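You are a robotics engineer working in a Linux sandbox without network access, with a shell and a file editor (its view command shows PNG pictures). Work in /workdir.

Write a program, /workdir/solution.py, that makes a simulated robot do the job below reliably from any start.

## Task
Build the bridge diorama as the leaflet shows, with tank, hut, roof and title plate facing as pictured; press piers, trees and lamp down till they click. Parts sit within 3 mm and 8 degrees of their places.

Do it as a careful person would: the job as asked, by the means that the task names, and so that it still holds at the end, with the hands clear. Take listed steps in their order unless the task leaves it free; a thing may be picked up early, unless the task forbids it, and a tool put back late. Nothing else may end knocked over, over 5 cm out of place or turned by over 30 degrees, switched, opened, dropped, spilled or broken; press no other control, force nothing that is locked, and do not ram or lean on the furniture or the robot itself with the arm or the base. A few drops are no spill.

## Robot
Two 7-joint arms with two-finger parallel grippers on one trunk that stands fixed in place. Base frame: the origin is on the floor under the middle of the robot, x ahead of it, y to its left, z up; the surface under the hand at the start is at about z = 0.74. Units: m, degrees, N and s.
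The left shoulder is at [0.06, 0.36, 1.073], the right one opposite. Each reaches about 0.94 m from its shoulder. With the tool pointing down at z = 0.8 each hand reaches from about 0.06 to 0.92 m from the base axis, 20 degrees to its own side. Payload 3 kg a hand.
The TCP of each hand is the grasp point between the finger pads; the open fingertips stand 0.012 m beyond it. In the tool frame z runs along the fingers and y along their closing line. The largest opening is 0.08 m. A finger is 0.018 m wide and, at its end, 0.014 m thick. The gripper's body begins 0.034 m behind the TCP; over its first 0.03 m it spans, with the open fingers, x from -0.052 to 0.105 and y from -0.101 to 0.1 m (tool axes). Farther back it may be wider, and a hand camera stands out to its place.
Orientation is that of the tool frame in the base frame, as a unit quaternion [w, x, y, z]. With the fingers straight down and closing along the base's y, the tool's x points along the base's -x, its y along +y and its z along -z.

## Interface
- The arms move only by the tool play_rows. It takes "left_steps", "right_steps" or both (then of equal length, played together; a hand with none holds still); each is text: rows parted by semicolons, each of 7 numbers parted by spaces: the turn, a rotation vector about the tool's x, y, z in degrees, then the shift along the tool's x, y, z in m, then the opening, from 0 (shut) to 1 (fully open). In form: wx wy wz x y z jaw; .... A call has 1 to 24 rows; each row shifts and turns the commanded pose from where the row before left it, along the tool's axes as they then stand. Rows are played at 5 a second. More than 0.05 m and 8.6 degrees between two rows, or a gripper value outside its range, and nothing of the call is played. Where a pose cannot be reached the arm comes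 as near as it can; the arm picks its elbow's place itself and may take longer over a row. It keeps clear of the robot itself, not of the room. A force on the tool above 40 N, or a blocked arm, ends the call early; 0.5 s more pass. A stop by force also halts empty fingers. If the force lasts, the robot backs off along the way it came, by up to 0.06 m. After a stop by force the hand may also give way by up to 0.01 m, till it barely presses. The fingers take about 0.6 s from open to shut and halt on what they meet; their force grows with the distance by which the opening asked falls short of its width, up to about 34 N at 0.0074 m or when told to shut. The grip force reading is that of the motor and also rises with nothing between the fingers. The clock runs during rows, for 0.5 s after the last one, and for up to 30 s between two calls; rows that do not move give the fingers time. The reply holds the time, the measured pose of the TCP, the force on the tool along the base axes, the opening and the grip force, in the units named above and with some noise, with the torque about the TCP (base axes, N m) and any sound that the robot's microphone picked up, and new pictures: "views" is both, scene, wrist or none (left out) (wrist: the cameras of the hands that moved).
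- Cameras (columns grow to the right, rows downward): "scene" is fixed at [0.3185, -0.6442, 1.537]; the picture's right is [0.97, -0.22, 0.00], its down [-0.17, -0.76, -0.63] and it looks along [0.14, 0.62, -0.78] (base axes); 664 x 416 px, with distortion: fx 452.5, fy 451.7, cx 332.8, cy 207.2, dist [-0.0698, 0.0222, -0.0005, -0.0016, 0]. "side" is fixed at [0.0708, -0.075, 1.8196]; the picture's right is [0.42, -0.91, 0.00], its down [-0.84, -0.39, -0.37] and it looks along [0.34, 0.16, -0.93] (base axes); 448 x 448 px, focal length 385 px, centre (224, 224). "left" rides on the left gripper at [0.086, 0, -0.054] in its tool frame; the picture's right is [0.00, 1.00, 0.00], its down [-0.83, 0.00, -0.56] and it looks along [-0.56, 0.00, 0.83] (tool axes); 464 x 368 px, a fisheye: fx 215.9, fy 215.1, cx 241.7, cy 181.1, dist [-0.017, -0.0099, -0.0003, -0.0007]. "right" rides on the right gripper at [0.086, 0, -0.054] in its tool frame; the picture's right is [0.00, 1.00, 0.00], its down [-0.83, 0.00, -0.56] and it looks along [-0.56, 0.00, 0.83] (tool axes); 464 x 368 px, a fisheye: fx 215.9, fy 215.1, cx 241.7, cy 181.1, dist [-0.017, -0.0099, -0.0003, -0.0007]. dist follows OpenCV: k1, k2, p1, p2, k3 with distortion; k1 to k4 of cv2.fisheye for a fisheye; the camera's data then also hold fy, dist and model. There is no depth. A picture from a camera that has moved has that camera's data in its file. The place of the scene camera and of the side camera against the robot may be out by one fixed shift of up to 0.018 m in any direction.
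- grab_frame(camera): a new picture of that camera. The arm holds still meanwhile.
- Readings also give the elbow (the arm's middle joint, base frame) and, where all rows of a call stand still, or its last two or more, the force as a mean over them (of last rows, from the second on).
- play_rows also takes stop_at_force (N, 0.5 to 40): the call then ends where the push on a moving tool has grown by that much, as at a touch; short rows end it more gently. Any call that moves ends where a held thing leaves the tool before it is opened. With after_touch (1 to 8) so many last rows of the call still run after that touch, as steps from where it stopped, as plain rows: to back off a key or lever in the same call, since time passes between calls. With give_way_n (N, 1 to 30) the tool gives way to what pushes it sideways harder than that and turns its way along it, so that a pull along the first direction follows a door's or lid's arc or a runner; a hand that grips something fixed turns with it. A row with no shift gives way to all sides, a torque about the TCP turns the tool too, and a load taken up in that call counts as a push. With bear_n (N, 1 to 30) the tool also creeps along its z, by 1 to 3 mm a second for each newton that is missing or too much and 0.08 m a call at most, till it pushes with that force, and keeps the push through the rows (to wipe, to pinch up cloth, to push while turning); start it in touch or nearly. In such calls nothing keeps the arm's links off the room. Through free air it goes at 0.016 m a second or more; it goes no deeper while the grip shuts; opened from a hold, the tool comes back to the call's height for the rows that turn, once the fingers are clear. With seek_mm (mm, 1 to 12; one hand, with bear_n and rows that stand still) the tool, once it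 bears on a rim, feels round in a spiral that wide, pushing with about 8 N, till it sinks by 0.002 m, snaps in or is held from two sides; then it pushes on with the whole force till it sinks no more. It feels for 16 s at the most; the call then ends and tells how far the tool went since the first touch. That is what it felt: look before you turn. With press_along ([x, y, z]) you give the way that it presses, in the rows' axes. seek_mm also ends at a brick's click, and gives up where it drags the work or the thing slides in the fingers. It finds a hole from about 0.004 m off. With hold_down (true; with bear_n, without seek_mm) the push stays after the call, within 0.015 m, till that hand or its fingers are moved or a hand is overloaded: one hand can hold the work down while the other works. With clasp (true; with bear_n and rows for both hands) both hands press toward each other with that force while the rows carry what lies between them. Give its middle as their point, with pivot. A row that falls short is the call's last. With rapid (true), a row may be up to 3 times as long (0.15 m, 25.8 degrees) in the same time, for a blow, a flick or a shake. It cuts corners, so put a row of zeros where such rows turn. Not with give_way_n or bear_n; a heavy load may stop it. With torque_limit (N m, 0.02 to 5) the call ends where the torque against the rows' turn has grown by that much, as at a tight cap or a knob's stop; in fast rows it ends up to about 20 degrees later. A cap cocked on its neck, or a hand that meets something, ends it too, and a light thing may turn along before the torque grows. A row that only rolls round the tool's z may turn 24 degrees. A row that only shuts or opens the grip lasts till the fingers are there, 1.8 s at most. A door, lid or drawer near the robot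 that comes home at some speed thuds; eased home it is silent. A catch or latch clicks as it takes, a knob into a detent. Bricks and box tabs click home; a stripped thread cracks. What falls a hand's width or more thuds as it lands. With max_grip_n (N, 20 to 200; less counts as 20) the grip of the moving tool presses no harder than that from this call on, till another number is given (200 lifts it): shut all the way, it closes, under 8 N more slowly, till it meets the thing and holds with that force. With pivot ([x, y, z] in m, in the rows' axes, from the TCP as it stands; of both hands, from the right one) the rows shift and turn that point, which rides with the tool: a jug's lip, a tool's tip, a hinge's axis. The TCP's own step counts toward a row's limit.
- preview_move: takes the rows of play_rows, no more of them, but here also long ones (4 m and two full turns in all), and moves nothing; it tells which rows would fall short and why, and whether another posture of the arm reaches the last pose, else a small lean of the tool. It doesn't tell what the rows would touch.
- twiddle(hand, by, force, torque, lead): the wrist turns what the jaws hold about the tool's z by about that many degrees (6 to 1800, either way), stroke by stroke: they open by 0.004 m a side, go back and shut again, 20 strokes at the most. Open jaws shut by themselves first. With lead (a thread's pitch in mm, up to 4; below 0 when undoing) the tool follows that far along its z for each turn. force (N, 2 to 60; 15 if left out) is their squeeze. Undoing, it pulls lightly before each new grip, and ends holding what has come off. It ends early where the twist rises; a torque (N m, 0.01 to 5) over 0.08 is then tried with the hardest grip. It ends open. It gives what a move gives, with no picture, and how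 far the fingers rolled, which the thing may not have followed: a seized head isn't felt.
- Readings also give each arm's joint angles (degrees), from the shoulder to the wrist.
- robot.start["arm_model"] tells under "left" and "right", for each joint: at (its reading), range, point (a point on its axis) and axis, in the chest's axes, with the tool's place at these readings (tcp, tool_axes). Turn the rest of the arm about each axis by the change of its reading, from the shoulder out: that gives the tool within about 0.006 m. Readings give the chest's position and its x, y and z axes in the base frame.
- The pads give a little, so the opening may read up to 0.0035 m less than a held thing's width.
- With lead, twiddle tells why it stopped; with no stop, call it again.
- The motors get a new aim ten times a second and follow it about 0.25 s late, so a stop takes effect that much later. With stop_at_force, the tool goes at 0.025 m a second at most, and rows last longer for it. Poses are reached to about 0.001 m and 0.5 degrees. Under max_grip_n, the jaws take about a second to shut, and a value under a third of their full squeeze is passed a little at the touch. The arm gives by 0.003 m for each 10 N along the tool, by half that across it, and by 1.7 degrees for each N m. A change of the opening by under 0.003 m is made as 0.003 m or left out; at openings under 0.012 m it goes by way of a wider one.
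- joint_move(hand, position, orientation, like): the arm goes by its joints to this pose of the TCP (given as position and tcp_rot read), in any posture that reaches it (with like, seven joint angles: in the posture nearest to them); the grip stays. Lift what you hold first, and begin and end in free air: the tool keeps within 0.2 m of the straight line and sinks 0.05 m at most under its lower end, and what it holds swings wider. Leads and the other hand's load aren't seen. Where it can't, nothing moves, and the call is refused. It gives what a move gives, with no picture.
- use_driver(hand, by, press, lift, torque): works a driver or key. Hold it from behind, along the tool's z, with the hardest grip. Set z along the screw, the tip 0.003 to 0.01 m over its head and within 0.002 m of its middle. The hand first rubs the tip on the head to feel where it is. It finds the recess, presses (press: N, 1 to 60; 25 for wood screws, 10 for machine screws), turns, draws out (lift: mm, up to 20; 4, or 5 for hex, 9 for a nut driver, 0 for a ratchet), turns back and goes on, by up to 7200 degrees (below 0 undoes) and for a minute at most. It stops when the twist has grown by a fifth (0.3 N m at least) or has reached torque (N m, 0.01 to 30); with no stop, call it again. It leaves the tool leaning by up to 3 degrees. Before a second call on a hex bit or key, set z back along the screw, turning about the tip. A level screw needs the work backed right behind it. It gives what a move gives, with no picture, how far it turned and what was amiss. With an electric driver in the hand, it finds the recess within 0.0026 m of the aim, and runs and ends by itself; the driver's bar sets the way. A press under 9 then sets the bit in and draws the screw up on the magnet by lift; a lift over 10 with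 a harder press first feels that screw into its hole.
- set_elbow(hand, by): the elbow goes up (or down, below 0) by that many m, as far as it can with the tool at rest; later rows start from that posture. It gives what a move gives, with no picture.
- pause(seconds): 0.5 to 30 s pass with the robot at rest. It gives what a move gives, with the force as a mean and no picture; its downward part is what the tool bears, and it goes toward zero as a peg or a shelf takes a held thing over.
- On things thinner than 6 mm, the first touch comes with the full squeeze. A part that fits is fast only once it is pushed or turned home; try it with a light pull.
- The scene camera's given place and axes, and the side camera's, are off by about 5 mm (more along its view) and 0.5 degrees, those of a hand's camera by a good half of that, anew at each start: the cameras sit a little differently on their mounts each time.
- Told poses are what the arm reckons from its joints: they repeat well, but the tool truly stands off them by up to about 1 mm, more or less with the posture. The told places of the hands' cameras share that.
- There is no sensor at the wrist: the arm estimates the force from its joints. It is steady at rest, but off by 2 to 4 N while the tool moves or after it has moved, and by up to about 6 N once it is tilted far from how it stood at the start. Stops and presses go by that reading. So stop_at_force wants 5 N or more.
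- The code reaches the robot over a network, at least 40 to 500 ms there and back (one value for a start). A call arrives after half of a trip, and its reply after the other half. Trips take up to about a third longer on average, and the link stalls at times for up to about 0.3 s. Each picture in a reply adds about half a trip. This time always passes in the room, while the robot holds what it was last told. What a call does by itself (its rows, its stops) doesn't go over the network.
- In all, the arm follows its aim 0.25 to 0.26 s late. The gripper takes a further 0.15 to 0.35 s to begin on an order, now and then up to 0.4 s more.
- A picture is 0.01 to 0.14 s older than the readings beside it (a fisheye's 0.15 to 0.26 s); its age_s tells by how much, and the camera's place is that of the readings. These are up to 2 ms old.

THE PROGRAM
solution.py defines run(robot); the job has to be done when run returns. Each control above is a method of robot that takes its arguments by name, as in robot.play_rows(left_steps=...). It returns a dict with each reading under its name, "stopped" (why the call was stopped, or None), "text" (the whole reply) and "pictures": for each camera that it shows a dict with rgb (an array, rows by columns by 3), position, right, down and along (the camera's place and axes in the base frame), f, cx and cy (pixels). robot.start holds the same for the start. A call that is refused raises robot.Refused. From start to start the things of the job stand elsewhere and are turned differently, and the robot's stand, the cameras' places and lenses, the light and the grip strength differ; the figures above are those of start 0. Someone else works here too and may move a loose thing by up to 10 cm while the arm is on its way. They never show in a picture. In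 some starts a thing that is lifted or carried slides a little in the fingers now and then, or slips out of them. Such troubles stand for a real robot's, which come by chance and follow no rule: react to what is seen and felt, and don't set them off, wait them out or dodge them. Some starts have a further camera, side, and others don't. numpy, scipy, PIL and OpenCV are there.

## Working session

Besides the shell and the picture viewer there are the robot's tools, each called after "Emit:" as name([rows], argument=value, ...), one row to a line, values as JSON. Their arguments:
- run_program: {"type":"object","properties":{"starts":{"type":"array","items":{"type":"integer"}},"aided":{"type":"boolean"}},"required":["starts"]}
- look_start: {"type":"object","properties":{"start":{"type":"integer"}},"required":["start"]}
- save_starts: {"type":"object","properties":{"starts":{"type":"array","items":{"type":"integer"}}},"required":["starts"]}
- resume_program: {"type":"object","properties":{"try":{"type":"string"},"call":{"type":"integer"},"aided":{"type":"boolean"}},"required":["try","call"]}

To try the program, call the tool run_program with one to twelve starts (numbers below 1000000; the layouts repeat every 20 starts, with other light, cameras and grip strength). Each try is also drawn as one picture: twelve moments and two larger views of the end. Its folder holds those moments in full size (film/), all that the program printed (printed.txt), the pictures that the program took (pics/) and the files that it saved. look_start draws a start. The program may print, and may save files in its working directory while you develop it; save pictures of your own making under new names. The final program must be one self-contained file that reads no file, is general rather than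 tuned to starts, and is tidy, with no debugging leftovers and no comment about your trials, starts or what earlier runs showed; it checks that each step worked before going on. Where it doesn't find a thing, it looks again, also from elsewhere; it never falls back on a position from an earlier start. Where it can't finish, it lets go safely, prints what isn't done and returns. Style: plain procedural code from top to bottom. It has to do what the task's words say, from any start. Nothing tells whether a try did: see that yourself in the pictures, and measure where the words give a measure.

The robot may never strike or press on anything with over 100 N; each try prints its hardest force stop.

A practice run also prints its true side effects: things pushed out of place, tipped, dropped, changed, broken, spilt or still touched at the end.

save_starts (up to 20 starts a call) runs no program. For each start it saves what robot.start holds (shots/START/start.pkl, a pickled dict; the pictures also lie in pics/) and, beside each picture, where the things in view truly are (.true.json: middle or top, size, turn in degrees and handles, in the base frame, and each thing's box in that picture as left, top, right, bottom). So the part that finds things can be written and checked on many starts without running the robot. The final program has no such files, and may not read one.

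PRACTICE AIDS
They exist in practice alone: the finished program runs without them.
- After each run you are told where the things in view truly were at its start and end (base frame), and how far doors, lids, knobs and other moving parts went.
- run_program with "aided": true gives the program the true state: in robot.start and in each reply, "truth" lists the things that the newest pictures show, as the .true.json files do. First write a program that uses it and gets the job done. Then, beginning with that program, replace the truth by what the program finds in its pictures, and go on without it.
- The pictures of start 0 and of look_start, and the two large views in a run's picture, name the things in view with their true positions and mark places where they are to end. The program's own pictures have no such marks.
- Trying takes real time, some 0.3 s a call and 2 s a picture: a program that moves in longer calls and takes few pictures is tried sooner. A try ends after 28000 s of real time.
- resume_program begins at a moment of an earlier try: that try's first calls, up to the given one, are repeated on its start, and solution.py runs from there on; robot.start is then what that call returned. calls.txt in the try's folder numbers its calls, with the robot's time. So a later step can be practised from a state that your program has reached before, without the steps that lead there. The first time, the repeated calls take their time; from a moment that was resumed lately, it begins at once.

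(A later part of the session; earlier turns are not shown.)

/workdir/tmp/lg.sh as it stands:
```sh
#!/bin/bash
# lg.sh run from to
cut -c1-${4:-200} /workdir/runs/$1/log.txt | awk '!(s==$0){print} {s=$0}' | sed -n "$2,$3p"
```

```bash
cd /workdir && cat src/50_plan*
```

```text
# ---------------------------------------------------------------- planning

HOVER, STRAIGHT, PARTED = 70, 30, 130
LEAST_ROOM = 0.8 * MM
WAY = np.array([0, 8, 18, STRAIGHT, 40, 55, HOVER])
HAND = make_shape([("robot", corners) for corners in (
    prism("y", -102, 102, [(x * s, z) for s in BOTH for x, z in ((20, -34), (32, -50), (32, -105))]),
    box(-54, 0, -20, 20, -90, -42),
    prism("y", -14, 14, [(75, -60), (93, -47), (111, -73), (94, -85)]),
    prism("y", -14, 14, [(25, -85), (80, -66), (94, -85), (25, -105)]))], 8)
FINGER = make_shape([("robot", prism("x", -9, 9, [(0, 12), (14, 12), (16, -6), (0, -6)])),
                     ("robot", prism("x", -11, 11, [(5, -6), (16, -6), (25, -22), (25, -36), (5, -36)]))], 5)
ACROSS = turn("z", 90)


def grips(tips, width, opening, way=UPRIGHT, leans=(0, -15, 15, -30, 30), final=True):
    """Grasps that reach down to the points (mm) with the fingertips, leaning about the closing line."""
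    found = []
    for tip, lean, flip in product(tips, leans, (0, 180)):
        height = 12 * math.cos(math.radians(lean)) + 9 * abs(math.sin(math.radians(lean)))
        found.append(Record(pose=shift(*tip) @ way @ shift(z=height) @ turn("y", lean) @ turn("z", flip) @ DOWN,
                            width=width, opening=opening, final=final, cost=final * (lean / 27) ** 2))
    return found


def tilted_grips(tips, width, opening, leans):
    """Grasps in which a lying part can be stood up."""
    return grips(tips, width, opening, leans=[-lean for lean in leans], final=False)


GRASPS = {
    "pier": grips([(0, 0, 9)], 20, 32, ACROSS) + tilted_grips([(-6.9, -36.3, 19.3), (-6.9, 36.3, 19.3)], 15, 30, [60]),
    "deck": grips([(0, 0, 2)], 56, 68),
    "tank": grips([(-15, 0, 6)], 50, 62),
    "truss": grips([(-38, 0, 28.2), (38, 0, 28.2)], 5, 16),
    "plate": grips([(0, 0, 6)], 76, 80, ACROSS),
    "hut": grips([(0, 0, 14)], 36, 48) + grips([(0, 0, 14)], 36, 48, ACROSS),
    "roof": grips([(0, 0, 4)], 42, 54, ACROSS),
    "tree": grips([(0, 0, 42)], 26, 44) + tilted_grips([(-4, 0, 36.4)], 26, 44, [50, 60]),
    "lamp": grips([(0, 0, 32)], 4, 32) + tilted_grips([(-9, 0, 29.2)], 4, 32, [47])
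    + tilted_grips([(-9, 0, 27)], 4, 32, [60]),
}
# Points (mm) round which a part can be pinched to get it out of an awkward place or attitude.
PINCHES = {
    "pier": [(0, y, 10) for y in (-36, -15, 15, 36)], "deck": [(x, 0, 5) for x in (-55, 0, 55)],
    "tank": [(-45, 0, 12), (-18, 0, 14), (12, 0, 12)], "plate": [(x, 0, 5) for x in (-26, 0, 26)],
    "truss": [(x, 0, z) for x in (-42, 0, 42) for z in (4, 30)], "hut": [(0, 0, 9), (0, 0, 25)],
    "roof": [(0, 0, 9)], "tree": [(0, 0, 44)], "lamp": [(0, 0, 10), (0, 0, 36)],
}


def table_room(tool, grasp):
    tips = np.array(box(-9, 9, -grasp.opening / 2 - 14, grasp.opening / 2 + 14, 0, 12)) * MM
    return min(apply(tool, tips)[:, 2].min() + 3 * MM, apply(tool, HAND.vertices)[:, 2].min()) - TABLE


def hand_room(tool, grasp, points, offsets):
    """Room round the hand at a grasp, shifted by each of the offsets; the fingers need less than the body."""
    local = apply(inv(tool), points[np.linalg.norm(points - apply(tool, (0.02, 0, -0.05)), axis=1) < 0.2])
    local = (local - (offsets @ tool[:3, :3])[:, None]).reshape(-1, 3)
    body = outside(HAND, local[local[:, 2] < -0.02]).min(initial=0.02)
    local = local[(local[:, 2] < 0.03) & (np.abs(local[:, 0]) < 0.03)]
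    local[:, 1] = np.abs(local[:, 1])
    local[:, 1] -= np.clip(local[:, 1] - 0.007, grasp.width * MM / 2, grasp.opening * MM / 2)
    return min(body - 1.5 * MM, outside(FINGER, local).min(initial=0.02))


def pinch(kind, pose, tool, back):
    """The grasp of a part between fingers that stand at least so far (mm) back from a tool pose, or None."""
    skin = SHAPES[kind].skin
    local = apply(inv(tool) @ pose, skin) / MM
    between = local[(np.abs(local[:, 0]) < 11) & (local[:, 2] < 13), 1]
    grasp = Record(width=np.ptp(between), opening=min(80, np.ptp(between) + 12), final=False)
    tool = tool @ shift(y=(between.min() + between.max()) / 2)
    back = max(back, (4.2 - table_room(tool, grasp) / MM) / -tool[2, 2])
    grasp.pose, grasp.cost = inv(pose) @ tool @ shift(z=-back), back / 10
    on_pads = local[(np.abs(local[:, 0]) < 9) & (local[:, 2] + back < 9), 1]
    if (back < 13 and len(on_pads) and grasp.width < min(77, np.ptp(on_pads) + 4)
            and outside(HAND, apply(inv(grasp.pose), skin)).min() > 2 * MM):
        return grasp
    return None


def pinches(kind, pose, crooked=False):
    """Grasps from many sides on a part in any pose; crooked ones also meet its faces at an angle."""
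    closings = [unit(line * (1, 1, abs(line[2]) > 0.12)) for line in pose[:3, :3].T if abs(line[2]) < 0.7]
    if SYMMETRY.get(kind, 1) > 2:
        closings = [unit(np.cross(pose[:3, 2], (1e-6, 0, 1)))]
    skews, rolls = ((0, -20, 20, -40, 40), (0, -14, 14)) if crooked else ([0], [0])
    found = []
    for point, closing in product(np.array(PINCHES[kind]) * MM, closings):
        level = unit(np.cross(closing, (0, 0, 1)))
        centre = frame(apply(pose, point), np.array([level, closing, np.cross(level, closing)]).T)
        for skew, roll, lean, flip, back in product(skews, rolls, (0, -22, 22, -42, 42), (0, 180), (0, 8)):
            tool = centre @ turn("z", skew) @ turn("x", roll) @ turn("y", lean) @ turn("z", flip) @ DOWN
            grasp = pinch(kind, pose, tool, back)
            if grasp and not (found and np.allclose(grasp.pose, found[-1].pose)):
                grasp.cost += (skew / 25) ** 2 + (roll / 12) ** 2 + 20 * math.dist(point, SHAPES[kind].middle)
                found.append(grasp)
    return found


def visits(part, poses, holds, swerve=0):
    """The ways to bring a hand with a grasp to a part in one of these poses, best first.

    The empty hand comes and goes along its fingers, the laden hand upright. With a swerve (mm) the outer
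    part of both ways bends away from the shoulder."""
    points = obstacles(part)
    tree, found = cKDTree(points), []
    for hand in HANDS:
        tries = [(pose, grasp) for holder, grasp in holds if holder == hand for pose in poses
                 if table_room(pose @ grasp.pose, grasp) > 4 * MM]
        if not tries:
            continue
        tools = np.array([pose @ grasp.pose for pose, grasp in tries])
        outward = unit((tools[:, :3, 3] - arms[hand].points[0]) * (1, 1, 0))
        bend = outward[:, None] * (np.maximum(0, WAY - STRAIGHT) * swerve / (HOVER - STRAIGHT))[:, None]
        behind, above = (bend - tools[:, None, :3, 2] * WAY[:, None]) * MM, (bend + np.outer(WAY, (0, 0, 1))) * MM
        q, cost = postures(hand, tools)
        arm_room, hovers = arm_clearance(hand, q, tree), []
        for offsets in (behind, above):
            hover = tools.copy()
            hover[:, :3, 3] += offsets[:, -1]
            q_hover, cost_hover = inverse(hand, hover, q, 14, 0.03)
            cost, arm_room = np.maximum(cost, cost_hover), np.minimum(arm_room, arm_clearance(hand, q_hover, tree))
            hovers.append(list(zip(q_hover, hover)))
        for i in np.flatnonzero(np.isfinite(cost) & (arm_room > 0.01)):
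            pose, grasp = tries[i]
            room = hand_room(tools[i], grasp, points, np.r_[behind[i], above[i]])
            if swerve:
                carried = apply(pose, SHAPES[part.kind].skin[::3]) + above[i, WAY > STRAIGHT, None]
                room = min(room, tree.query(carried, distance_upper_bound=0.02)[0].min() - 3 * MM)
            if room > LEAST_ROOM:
                line_of_sight = np.linspace((tools[i] @ arms[hand].mount)[:3, 3], apply(pose, SHAPES[part.kind].middle), 20)
                hidden = tree.query(line_of_sight[:15])[0].min() < 4 * MM
                crowding = 3 * math.exp(-room / 0.0025) + 2 * max(0, 1 - arm_room[i] / 0.05)
                variety = world.doubt * world.dice.random()
                found.append(Record(hand=hand, grasp=grasp, pose=pose, behind=hovers[0][i], above=hovers[1][i],
                                    cost=cost[i] + crowding + 5 * hidden + swerve / 50 + variety))
    return sorted(found, key=lambda visit: visit.cost + visit.grasp.cost)


def ways_to_pick(part, poses, grasps):
    """The visits that take up a part with one of these grasps; for a held part, the hold that it is in."""
    if part.hand:
        return [Record(hand=part.hand, grasp=part.grasp, cost=0)]
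    holds = list(product(HANDS, grasps))
    return visits(part, poses, holds) or visits(part, poses, holds, swerve=60)


def cheapest(moves):
    """The best of some moves, each being its cost, its first visit and its second."""
    return min(moves, key=lambda move: move[0], default=(np.inf, None, None))


def pairs(firsts, seconds):
    """The moves that begin with one of the first visits and end with one of the second."""
    return [(first.cost + second.cost + first.grasp.cost, first, second) for first in firsts for second in seconds
            if first.hand == second.hand and first.grasp is second.grasp]


def best_holds(found, count=4):
    """Hands and grasps of each hand's best visits."""
    return [(hand, grasp) for hand in HANDS for grasp in
            list({id(visit.grasp): visit.grasp for visit in found if visit.hand == hand}.values())[:count]]


def free_spots(part, hands):
    """Free places on the table to put a part down, those first that suit these hands."""
    radius = SHAPES[part.kind].radius
    spots = level_grid(world.front + radius + 0.025, world.back - 0.2, -0.5, world.left - 0.15, 0.015).reshape(-1, 3)
    room = cKDTree(obstacles(part)[:, :2]).query(spots[:, :2])[0] - radius
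    cost = 0.3 * np.linalg.norm(spots - middle_of(part), axis=1) - 3 * np.minimum(room, 0.08)
    for hand in hands:
        cost += 6 * (np.linalg.norm((spots - arms[hand].points[0])[:, :2], axis=1) - 0.5) ** 2
    cost[room < 0.015] = np.inf
    while np.isfinite(cost.min()):
        spot = spots[cost.argmin()]
        cost[np.linalg.norm(spots - spot, axis=1) < 0.06] = np.inf
        yield spot


def room_round(part, pose):
    """How far a part in this pose would be from all else on the table."""
    return cKDTree(obstacles(part)).query(apply(pose, SHAPES[part.kind].skin))[0].min()


def can_rest(kind, attitude, grasp):
    """Whether a part can be put on the table in this attitude and grasp."""
    return table_room(resting(kind, attitude, 0, 0) @ grasp.pose, grasp) > 4 * MM


def all_yaws(part, attitude, spot):
    return [resting(part.kind, turn("z", yaw) @ attitude, *spot[:2]) for yaw in range(0, 360, 30)]


def relay(part, attitude, picks, next_holds, further_cost=lambda visit: 0):
    """The best move to a free place, in this attitude, from which one of the next holds can be taken."""
    picks, moves = [visit for visit in picks if can_rest(part.kind, attitude, visit.grasp)], []
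    spots = free_spots(part, [picks[0].hand, next_holds[0][0]]) if picks and next_holds else []
    for tried, spot in enumerate(spots):
        if tried >= (3 if cheapest(moves)[0] < np.inf else 25):
            break
        lays = all_yaws(part, attitude, spot)
        alike = [variants(part.kind, lay)[:1 if attitude is UPRIGHT else None] for lay in lays]
        onward = visits(part, sum(alike, []), next_holds)
        for cost, pick_up, put in pairs(picks, visits(part, lays, best_holds(picks))):
            same = variants(part.kind, put.pose)
            cost += min([visit.cost + further_cost(visit) for visit in onward
                         if np.abs(same - visit.pose).max((1, 2)).min() < 1e-4], default=np.inf)
            moves.append((cost, pick_up, put))
    return cheapest(moves)


def set_aside(part, picks):
    """The best move to a free place, in whatever attitude suits the grasp."""
    moves, attitudes = [], stable_attitudes(SHAPES[part.kind])
    for pick_up, spot in product(picks[:30], list(free_spots(part, HANDS))[:6]):
        attitude = min(attitudes, key=lambda rest: (rest @ pick_up.grasp.pose)[2, 2]
                       - can_rest(part.kind, rest, pick_up.grasp))
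        moves += pairs([pick_up], visits(part, all_yaws(part, attitude, spot), [(pick_up.hand, pick_up.grasp)]))[:1]
        if len(moves) == 4:
            break
    return cheapest(moves)


def hand_points(grasp):
    """Points on the hand and its fingers in a grasp, in the part's axes."""
    finger = np.concatenate([FINGER.skin + (0, span * MM / 2, 0) for span in (grasp.width, grasp.opening)])
    return apply(grasp.pose, np.r_[HAND.skin, finger, finger * (1, -1, 1)])


def meeting(part, picks):
    """The best move that passes a part to the other hand in mid-air, into a grasp in which it can be stood up."""
    takes = pinches(part.kind, on_table(0, 0))
    tree, moves = cKDTree(obstacles(part)), []
    spots = list(free_spots(part, HANDS))[:3]
    for pick_up in picks if spots else []:
        giver, given, taker = pick_up.hand, pick_up.grasp, other(pick_up.hand)
        points, apart_enough = hand_points(given), []
        for take in takes:
            parting = np.r_[np.outer(WAY, -take.pose[:3, 2]), np.outer(WAY, given.pose[:3, 2])] * MM
            room = hand_room(take.pose, take, points, parting)
            apart_enough += [(take.cost - 100 * room, take)] * int(room > 5 * MM)
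        for cost, take in sorted(apart_enough, key=lambda entry: entry[0])[:2]:
            poses = [shift(z=240) @ frame(spot) @ turn("z", yaw * SIDE[taker]) @ turn("y", -pitch)
                     @ turn("z", roll) @ DOWN @ inv(given.pose)
                     for spot, yaw, pitch, roll in product(spots, (50, 90), (20, 50, 80), range(0, 360, 30))]
            q, giving = postures(giver, poses @ given.pose)
            q_take, taking = postures(taker, poses @ take.pose)
            waits = poses @ take.pose @ shift(z=-PARTED)
            q_wait, waiting = inverse(taker, waits, q_take, 14, 0.03)
            q_left, leaving = inverse(giver, poses @ given.pose @ shift(z=-PARTED), q, 14, 0.03)
            room = np.minimum(arm_clearance(taker, q_wait, tree, True, q), arm_clearance(giver, q_left, tree, True, q_take))
            costs = np.maximum(giving, leaving) + np.maximum(taking, waiting) + np.where(room > 0.01, 0.03 / room, np.inf)
            i = costs.argmin()
            moves.append((costs[i] + cost + pick_up.cost + given.cost, pick_up,
                          Record(hand=giver, above=(q[i], poses[i] @ given.pose), pose=poses[i],
                                 taker=Record(hand=taker, grasp=take, behind=(q_wait[i], waits[i])))))
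        if sum(move[0] < np.inf for move in moves) > 4:
            break
    return cheapest(moves)


def move_options(part, goal):
    """The best move of each sort toward a goal, the simplest sort first: its ending, a surcharge and the move."""
    kind, grasps = part.kind, GRASPS[part.kind]
    finals = visits(part, variants(kind, goal), [hold for hold in product(HANDS, grasps) if hold[1].final])
    if not finals:
        return
    least = finals[0].cost + finals[0].grasp.cost

    def stand(picks):
        return relay(part, UPRIGHT, picks, best_holds(finals),
                     lambda visit: cheapest(pairs([visit], finals))[0] - visit.cost - least)

    picks = ways_to_pick(part, variants(kind, part.pose), grasps)
    cost, pick_up, put = cheapest(pairs(picks, finals))
    yield "insert", 0, (cost - least, pick_up, put)
    yield "lay", 2, stand(picks)
    picks = ways_to_pick(part, [part.pose], pinches(kind, part.pose))
    yield "lay", 3, stand(picks)
    for rest in USUAL_RESTS.get(kind, [])[1:] if picks else []:
        lying = min(variants(kind, rest), key=lambda attitude: (attitude @ picks[0].grasp.pose)[2, 2])
        standing_holds = [hold for hold in product(HANDS, grasps) if can_rest(kind, UPRIGHT, hold[1])]
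        yield "lay", 4, relay(part, lying, picks, standing_holds)
    if not part.hand:
        yield "pass", 7, meeting(part, picks)
    yield "aside", 16, set_aside(part, picks)
    yield "aside", 20, set_aside(part, ways_to_pick(part, [part.pose], pinches(kind, part.pose, crooked=True)))


def plan_move(part, goal):
    """What a part's next move is to end with, and its two visits."""
    least, plan = np.inf, (None, None, None)
    for ending, surcharge, (cost, pick_up, put) in move_options(part, goal):
        if cost + surcharge < least:
            least, plan = cost + surcharge, (ending, pick_up, put)
        if least < surcharge + 4:
            break
    return plan
```

```bash
cd /workdir && cat src/60_handle* src/70_job* dev/debug.py dev/lg.sh
```

```text
# ---------------------------------------------------------------- handling

NEAR = 14
MOST_PUSH = 35
# A part that stops higher than this (mm) over its seat stands on a rim.
ENTERED = {"pier": 3.2, "tree": 4, "lamp": 4, "tank": 1.9}
# Where to try a part next (mm), along the camera's line of sight and across it.
TAPS = sorted(product(np.arange(-2, 3) * 0.9, repeat=2), key=lambda tap: math.hypot(tap[0], 1.2 * tap[1]))[:15]


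def gap(hand):
    return world.reading[hand + "_finger_gap"] / MM


def push(hand):
    return world.reading[hand + "_contact_force"][2]


def check_grip(part):
    if gap(part.hand) < 1:
        raise Trouble(f"the {part.kind} is not in the fingers")


def distrust_grasp(part):
    """Makes a held part go by way of the table, where it is looked at and taken afresh."""
    part.grasp, part.askew = Record(**vars(part.grasp)), True


def has_turned(part):
    return abs(gap(part.hand) - part.span) > 2.5


def let_go(part):
    hand = part.hand
    part.pose = tool_pose(hand) @ inv(part.held)
    part.hand = arms[hand].load = None
    set_jaws(hand, part.grasp.opening)


def close_on(part, hand, grasp, tool):
    """Takes the open fingers the last way to a part and shuts them on it."""
    glide(hand, tool @ shift(z=-STRAIGHT), rest=0)
    if glide(hand, tool, stop_at_force=12) and apart(tool_pose(hand), tool)[0] > 2:
        part.lost = not part.hand
        raise Trouble(f"the fingers met something beside the {part.kind}")
    set_jaws(hand, 0)
    if not max(1, (grasp.width - 5) * grasp.final) < gap(hand) < grasp.width + 4:
        set_jaws(hand, grasp.opening)
        part.lost = not part.hand
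        raise Trouble(f"the fingers did not close on the {part.kind}")


def take_up(part, hand, grasp):
    part.hand, part.grasp, part.held, part.span = hand, grasp, grasp.pose, gap(hand)
    part.examined = part.askew = False
    arms[hand].load = part


def pick(part, visit):
    """Finds a part afresh from above it and lifts it; False if it lies too differently for this visit."""
    hand, grasp = visit.hand, visit.grasp
    travel(hand, *visit.behind)
    set_jaws(hand, grasp.opening)
    views = [snapshot(hand)]
    check_neighbours(part, views[0])
    if not spot_again(part, views):
        part.lost = True
        raise Trouble(f"the {part.kind} is not where it was")
    make_sure(part, views)
    pose = nearest_variant(part.kind, part.pose, visit.pose)
    tool = pose @ grasp.pose
    way_in = -np.outer(WAY[WAY <= STRAIGHT], tool[:3, 2]) * MM
    if len(views) > 1 or max(apart(pose, visit.pose)) > 8 or hand_room(tool, grasp, obstacles(part), way_in) < 0:
        return False
    close_on(part, hand, grasp, tool)
    take_up(part, hand, grasp)
    if glide(hand, shift(z=STRAIGHT) @ tool, pose @ inv(visit.pose) @ visit.above[1]):
        raise Trouble(f"the {part.kind} is caught")
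    check_grip(part)
    return True


def look_at_load(part):
    """A picture by which the held part's place in the fingers is measured; it may have slid far down."""
    part.held = part.grasp.pose
    view = snapshot(part.hand)
    check_grip(part)
    level = unit(np.cross(view.tool[:3, 1], (0, 0, 1)))
    axes = np.array([level, np.cross((0, 0, 1), level), (0, 0, 1)]).T
    quality, pose = rank(part, [part.pose], [view], IN_FINGERS, axes)[0]
    slid_quality, slid = rank(part, [shift(z=-depth) @ part.pose for depth in (5, 9, 13)], [view], IN_FINGERS, axes)[0]
    part.pose = slid if slid_quality > quality + 0.07 else pose
    part.held = inv(part.pose) @ view.tool
    return view


def withdraw(part):
    """Lets a part go and takes the hand away along its fingers."""
    hand = part.hand
    let_go(part)
    glide(hand, arms[hand].aim @ shift(z=-STRAIGHT), arms[hand].aim @ shift(z=-HOVER))


def lay(part, visit, any_way=False):
    """Puts the held part down on the table; if any way will do, it has to be looked at afterwards."""
    hand = visit.hand
    travel(hand, *visit.above)
    check_neighbours(part, look_at_load(part))
    any_way = any_way or part.askew or has_turned(part)
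    if not visits(part, [visit.pose], [(hand, visit.grasp)]) or room_round(part, visit.pose) < 3 * MM:
        raise Trouble(f"the place for the {part.kind} is no longer free")
    tool = visit.pose @ part.held
    glide(hand, shift(z=STRAIGHT) @ tool, rest=0)
    touched = glide(hand, shift(z=4) @ tool, rest=0, stop_at_force=10)
    if touched and not any_way and apart(tool_pose(hand), tool)[0] > 12:
        world.clutter = np.r_[world.clutter, apply(visit.pose, SHAPES[part.kind].skin)]
        raise Trouble(f"something is in the {part.kind}'s way")
    if not (touched and any_way):
        glide(hand, shift(z=-1.5) @ tool, step=0.002, stop_at_force=8)
    withdraw(part)
    part.pose, part.lost, part.sure = visit.pose, any_way, not part.tumbled


def hand_over(part, visit):
    """Passes the held part to the other hand."""
    giver, taker, opening = visit.hand, visit.taker, part.grasp.opening
    travel(giver, *visit.above)
    look_at_load(part)
    arms[taker.hand].parked = False
    set_jaws(taker.hand, taker.grasp.opening)
    follow_route(taker.hand, *taker.behind)
    check_grip(part)
    close_on(part, taker.hand, taker.grasp, part.pose @ taker.grasp.pose)
    arms[giver].load = None
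    take_up(part, taker.hand, taker.grasp)
    set_jaws(giver, opening)
    glide(giver, arms[giver].aim @ shift(z=-STRAIGHT), arms[giver].aim @ shift(z=-PARTED))
    check_grip(part)


def line_up(part, seat, tap=(0, 0)):
    """Holds a part just over its seat, as one picture shows the two."""
    view = look_at_load(part)
    follow_base([view])
    across = unit(view.tool[:3, 1] * (1, 1, 0))
    aside = frame((tap[0] * np.cross(across, (0, 0, 1)) + tap[1] * across + (0, 0, NEAR)) * MM)
    tool = aside @ world.base.pose @ seat @ part.held
    if has_turned(part) or glide(part.hand, tool @ inv(view.tool) @ arms[part.hand].aim, stop_at_force=10):
        distrust_grasp(part)
        raise Trouble(f"the {part.kind} is askew in the fingers, or something is in its way")


def height_over(part, seat):
    return (inv(world.base.pose @ seat) @ tool_pose(part.hand) @ inv(part.held))[2, 3] / MM


def press(hand, unloaded):
    """Presses down harder and harder until there is a click; tells whether there was."""
    for _ in range(9):
        if "snap" in world.heard or push(hand) - unloaded > MOST_PUSH - 2:
            break
        glide(hand, shift(z=-min(2.5, (MOST_PUSH - push(hand) + unloaded) / 2.6)) @ arms[hand].aim, rest=2)
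    return "snap" in world.heard


def press_on_top(part, hand):
    """Presses a seated part down with the shut fingertips; tells whether it clicks."""
    top = apply(part.pose, (0, 0, 20 * MM if part.kind == "pier" else SHAPES[part.kind].vertices[:, 2].max()))
    tool = frame(top, arms[hand].aim[:3, :3]) @ shift(z=-12)
    set_jaws(hand, 0)
    glide(hand, shift(z=NEAR) @ tool)
    unloaded = push(hand)
    glide(hand, shift(z=-3) @ tool, step=0.002, stop_at_force=8)
    clicked = press(hand, unloaded)
    glide(hand, shift(z=HOVER - 20) @ tool)
    return clicked


def insert(part, seat, visit):
    """Lowers the held part into its seat by light taps, presses it home if it is to click, and checks it."""
    hand = visit.hand
    travel(hand, *visit.above)
    seat = nearest_variant(part.kind, seat, inv(world.base.pose) @ visit.pose)
    line_up(part, seat)
    for tap in TAPS:
        line_up(part, seat, tap)
        world.heard, unloaded, over = "", push(hand), arms[hand].aim
        glide(hand, shift(z=-NEAR - 5) @ over, step=0.002, stop_at_force=8)
        if height_over(part, seat) < ENTERED.get(part.kind, 2.2) or "snap" in world.heard:
            break
        glide(hand, over)
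    else:
        distrust_grasp(part)
        raise Trouble(f"the {part.kind} does not go into its place")
    part.clicked = part.kind in CLICKING and press(hand, unloaded)
    if push(hand) - unloaded > 6:
        glide(hand, shift(z=(push(hand) - unloaded - 4) / 2.6) @ arms[hand].aim)
    withdraw(part)
    part.seat, part.pose = seat, world.base.pose @ seat
    if part.kind in CLICKING and not part.clicked:
        part.clicked = press_on_top(part, hand)
    if not part.clicked and not is_seated(part, hand, doubtful=tap not in TAPS[:3]):
        raise Trouble(f"the {part.kind} does not sit right")


def recover():
    """Brings the working hand up into free air, and notes a part that it has lost."""
    for hand in sorted(HANDS, key=lambda hand: bool(arms[hand].load)):
        arm, part = arms[hand], arms[hand].load
        if part:
            arm.load = None
            play(hand, [np.zeros(6)] * 3)
            arm.load = part
            if gap(hand) < 1:
                let_go(part)
                part.lost = True
        if not arm.parked and not arm.load and not arms[other(hand)].parked:
            glide(hand, arm.aim @ shift(z=-HOVER))
        if not arm.parked and arm.aim[2, 3] < TABLE + 0.11:
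            back = shift(z=STRAIGHT) @ arm.aim if arm.load else arm.aim @ shift(z=-STRAIGHT)
            glide(hand, back, shift(z=HOVER - STRAIGHT) @ back)

# ---------------------------------------------------------------- the job

MOST_MOVES, MOST_SETBACKS = 30, 10


def next_part(kind, seat):
    """The part to work on for a seat: one that is under way, else the nearest; looks for it if need be."""
    loose = [thing for thing in world.things if thing.kind == kind and thing.seat is None]
    loose = loose or [thing for thing in [find(kind, sweep())] if thing]
    if not loose:
        raise Trouble(f"a {kind} is not to be seen")
    goal = (world.base.pose @ seat)[:3, 3]
    return min(loose, key=lambda part: (not part.hand, not part.handled, math.dist(middle_of(part), goal)))


def advance(part, seat):
    """Makes a part's next move toward its seat."""
    part.handled = True
    if part.lost:
        hunt(part)
    ending, pick_up, put = plan_move(part, world.base.pose @ seat)
    if not ending:
        part.lost = not part.hand
        raise Trouble(f"no hand can bring the {part.kind} to its place")
    if not part.hand and not pick(part, pick_up):
        part.misses += 1
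        part.lost = part.misses % 3 == 0
    elif ending == "insert":
        insert(part, seat, put)
    elif ending == "pass":
        hand_over(part, put)
    else:
        lay(part, put, any_way=ending == "aside")


def fill_seat(kind, seat):
    """Moves a part, in as many moves as it takes, until it sits at a seat; returns it if it does."""
    setbacks = 0
    for _ in range(MOST_MOVES):
        world.doubt = max(0, setbacks - 1)
        try:
            part = next_part(kind, seat)
            advance(part, seat)
            if part.seat is not None:
                return part
        except Trouble as trouble:
            print(f"Setback: {trouble}.")
            recover()
            setbacks += 1
            if setbacks == MOST_SETBACKS:
                break
    return None


def build(fitted):
    """Goes through the leaflet's steps, looks the work over and does again what is amiss."""
    for _ in range(3):
        for number, (kind, *place) in enumerate(STEPS):
            fitted[number] = fitted[number] or fill_seat(kind, shift(*place))
            if not fitted[number]:
                return
        views = look_over()
        for number, part in reversed(list(enumerate(fitted))):
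            proven = part.clicked or (part.kind in BEARING and fitted[number + 1])
            if not proven and not sits_right(part, views):
                fitted[number] = None
        if all(fitted):
            return


def clear_hands():
    """Puts down what a hand still holds and folds both arms away."""
    for hand in HANDS:
        part = arms[hand].load
        put = part and set_aside(part, ways_to_pick(part, [], []))[2]
        if put:
            lay(part, put, any_way=True)
    for hand in HANDS:
        park(hand)


def run(robot):
    set_up(robot)
    fitted = [None] * len(STEPS)
    try:
        survey()
        build(fitted)
    except Trouble as trouble:
        print(f"Stopped: {trouble}.")
    for _ in range(3):
        try:
            clear_hands()
            break
        except Trouble as trouble:
            print(f"Setback: {trouble}.")
            recover()
    undone = [kind for part, (kind, *_) in zip(fitted, STEPS) if not part]
    undone += [f"the click of a {part.kind}" for part in fitted if part and part.kind in CLICKING and not part.clicked]
    print("Not done: " + ", ".join(undone) if undone else "The diorama is built.")

# ================================================================ DEBUG (development only)
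import pickle as _pk, time as _tm, traceback as _tb, copy as _cp
np.set_printoptions(precision=1, suppress=True, linewidth=200)
_D = Record(n=0, truth=[], now=[], log=[], depth=0, calls=0)
def _kind(x):
    n = x['name'].split()[-1]; n = {'model': 'tank'}.get(n, n)
    if x['name'] == 'diorama leaflet': return 'leaflet'
    return n if n in SHAPES and n != 'leaflet' else None
def _err(t):
    c = [x for x in _D.truth if _kind(x) == t.kind]
    if not c: return '(no truth)'
    m = middle_of(t); x = min(c, key=lambda x: np.linalg.norm(np.array(x['centre']) - m))
    tilt = math.degrees(math.acos(np.clip(t.pose[2, 2], -1, 1)))
    yaw = math.degrees(math.atan2(t.pose[1, 0], t.pose[0, 0])); n = 360 / SYMMETRY.get(t.kind, 1)
    dy = f"yaw {(yaw - x['yaw'] + n / 2) % n - n / 2:.1f}" if tilt < 45 and n > 40 else ''
    return f"est-true {(m - x['centre']) / MM} {dy} tilt {tilt:.1f}/{x['tilt']}"
def _seat(t):
    c = [x for x in _D.truth if _kind(x) == t.kind]; b = [x for x in _D.truth if _kind(x) == 'base']
    if not c or not b: return ''
    x = min(c, key=lambda x: np.linalg.norm(np.array(x['centre']) - middle_of(t))); b = b[0]
    p = apply(inv(on_table(*b['centre'][:2], b['yaw'])), x['centre']) / MM
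    return f"TRUE on base {p[:2]} foot {(x['foot_top_z'][0] - TABLE) / MM:.1f} mid {p[2]:.1f} yaw {(x['yaw'] - b['yaw'] + 180) % 360 - 180:.1f} tilt {x['tilt']}"
_F = open('log.txt', 'w')
_print = print
def print(*a):
    _print(*a, file=_F, flush=True); _print(*a) if not str(a[0]).startswith('[') else None
def _say(*a): print(f"[{_D.calls} {world.reading['time']:.0f}s p{_D.n}]", *a)
class _Spy:
    def __init__(s, r): s.r = r; s.start = r.start; s.Refused = r.Refused
    def __getattr__(s, name):
        def call(**k):
            _D.calls += 1
            try: r = getattr(s.r, name)(**k)
            except s.Refused as e: _say('  REFUSED', name, e); raise
            t = r.get('truth', []); _D.now = t['things'] if isinstance(t, dict) else t
            if name == 'grab_frame':
                t = r.get('truth', []); _D.truth = t['things'] if isinstance(t, dict) else t; _D.n += 1
                p = dict(r['pictures'][k['camera']]); p['rgb'] = cv2.imencode('.png', p['rgb'])[1]
                _D.log.append(dict(hand=k['camera'], pic=p, truth=_D.truth, call=_D.calls, stack=[f.name for f in _tb.extract_stack()][-7:-2],
                                   reading={a: b for a, b in world.reading.items() if a not in ('pictures', 'text', 'truth', 'arm_model')},
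                                   things=[_cp.deepcopy(vars(t)) for t in world.things]))
            if (r.get('stopped') and 'as much as was asked' not in r['stopped']) or r.get('heard', 'snap') != 'snap': _say('  ', name, 'stopped:', r.get('stopped'), 'heard:', r.get('heard'))
            if getattr(world, 'leaflet', None) and name != 'grab_frame':
                for h in HANDS:
                    if not arms[h].parked:
                        c, rad = arm_balls(h, np.radians(r[h + '_joint angles'])[None]); d = outside(SHAPES['leaflet'], apply(inv(world.leaflet.pose), c[0, :12])).min(1) - rad[:12]
                        if d.min() < 0.004: _say('  CLOSE to leaflet', name, h, d.argmin(), round(d.min() / MM, 1))
            if 'seek_mm' in k: _say('  SEEK', r['text'].split('chest axes')[-1][-260:].replace('\n', ' '))
            return r
        return call
def _wrap(name, after):
    f = globals()[name]
    def g(*a, **k):
        t = _tm.process_time(); r = f(*a, **k); after(r, _tm.process_time() - t, *a, **k); return r
    globals()[name] = g
def _vis(v): return f"{v.hand[0]} {v.cost:.1f}" + (f" w{v.grasp.width} tilt{math.degrees(math.acos(min(1, -(v.pose @ v.grasp.pose)[2, 2]))):.0f} at {v.pose[:2, 3] / MM}" if hasattr(v, 'pose') else ' held')
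def _sv(r, t):
    _say(f'survey cpu {t:.0f}', [x.kind for x in world.things], {h: ((inv(arms[h].told_mount) @ arms[h].mount)[:3, 3] / MM) for h in HANDS})
_wrap('survey', _sv)
_wrap('plan_move', lambda r, t, p, g: _say(f'PLAN {p.kind} cpu {t:.1f}:', r[0], *([_vis(r[1]), f'gcost {r[1].grasp.cost:.1f}', '>', _vis(r[2]) if r[0] != 'pass' else ''] if r[0] else [])))
_wrap('spot_again', lambda r, t, p, v: _say(f'  spot {p.kind} {r} cpu {t:.1f}', _err(p)))
_wrap('settle_facing', lambda r, t, p, v: _say(f'  facing {r}', _err(p)) if p.kind in LOOKALIKES else None)
_wrap('pick', lambda r, t, p, v: _say(f'  pick {r} gap {gap(v.hand):.1f}'))
_wrap('look_at_load', lambda v, t, p: _say(f'  load gap {v.gap:.1f} slid {(p.pose[:3, 3] - (v.tool @ inv(p.grasp.pose))[:3, 3]) / MM}', _err(p)))
_wrap('follow_base', lambda r, t, v: _say('    base', _err(world.base)))
def _tap(r, t, p, s):
    c = [x for x in _D.now if _kind(x) == p.kind]; b = [x for x in _D.now if _kind(x) == 'base']; o = ''
    if c and b:
        x = min(c, key=lambda x: np.linalg.norm(np.array(x['centre']) - apply(world.base.pose @ s, SHAPES[p.kind].middle))); b = b[0]
        B = on_table(*b['centre'][:2], b['yaw']); e = (apply(inv(B), x['centre']) - apply(s, SHAPES[p.kind].middle)) / MM
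        ty = unit(tool_pose(p.hand)[:3, 1] * (1, 1, 0)); w = B[:3, :3] @ e
        o = f"TRUE off base-axes {e} tap-axes [{w @ np.cross(ty, (0, 0, 1)):.1f} {w @ ty:.1f}] yaw {(x['yaw'] - b['yaw'] + 45) % 90 - 45:.1f} tilt {x['tilt']}"
    _say(f'    TAP {p.kind} height {r:.1f} F', np.array(world.reading[p.hand + '_contact_force']), o)
_wrap('height_over', _tap)
_wrap('press', lambda r, t, h, u: _say(f'    press {r} F {push(h) - u:.1f} (unloaded {u})'))
_wrap('sits_right', lambda r, t, p, v: _say(f'  SITS {p.kind} {r}', _err(p), _seat(p)))
_wrap('is_seated', lambda r, t, p, h, doubtful: _say(f'  SEATED {p.kind} {r}', _seat(p)))
_wrap('examine', lambda r, t, p, at: _say(f'  examined {p.kind} {r} cpu {t:.0f} at {at[:2] / MM}', _err(p)))
_wrap('hand_over', lambda r, t, p, v: _say(f'  handed over, gap {gap(p.hand):.1f}'))
_wrap('set_jaws', lambda r, t, h, mm: _say(f'    shut {h} gap {gap(h):.1f}') if mm == 0 else None)
_run = run
def run(robot):
    try: _run(_Spy(robot))
    except Exception: print(_tb.format_exc())
    _say('END cpu', round(_tm.process_time()))
    _pk.dump(dict(log=_D.log, start={k: v for k, v in robot.start.items() if k != 'pictures'}, pics=robot.start['pictures'],
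                  arms={h: dict(mount=arms[h].mount, white=getattr(arms[h], 'white', None)) for h in HANDS},
                  world={k: getattr(world, k, None) for k in ('front', 'back', 'left', 'right', 'clutter')}, final=[vars(t) for t in world.things]), open('dbg.pkl', 'wb'))
#!/bin/bash
# lg.sh run start from-regex lines
grep -v "    base\|  facing" /workdir/runs/$1_start$2/log.txt | awk -v p="$3" '$0~p{f=1} f' | sed 's/\(w[0-9]*\.[0-9]\)[0-9]*/\1/g' | cut -c1-200 | head -${4:-30}
```

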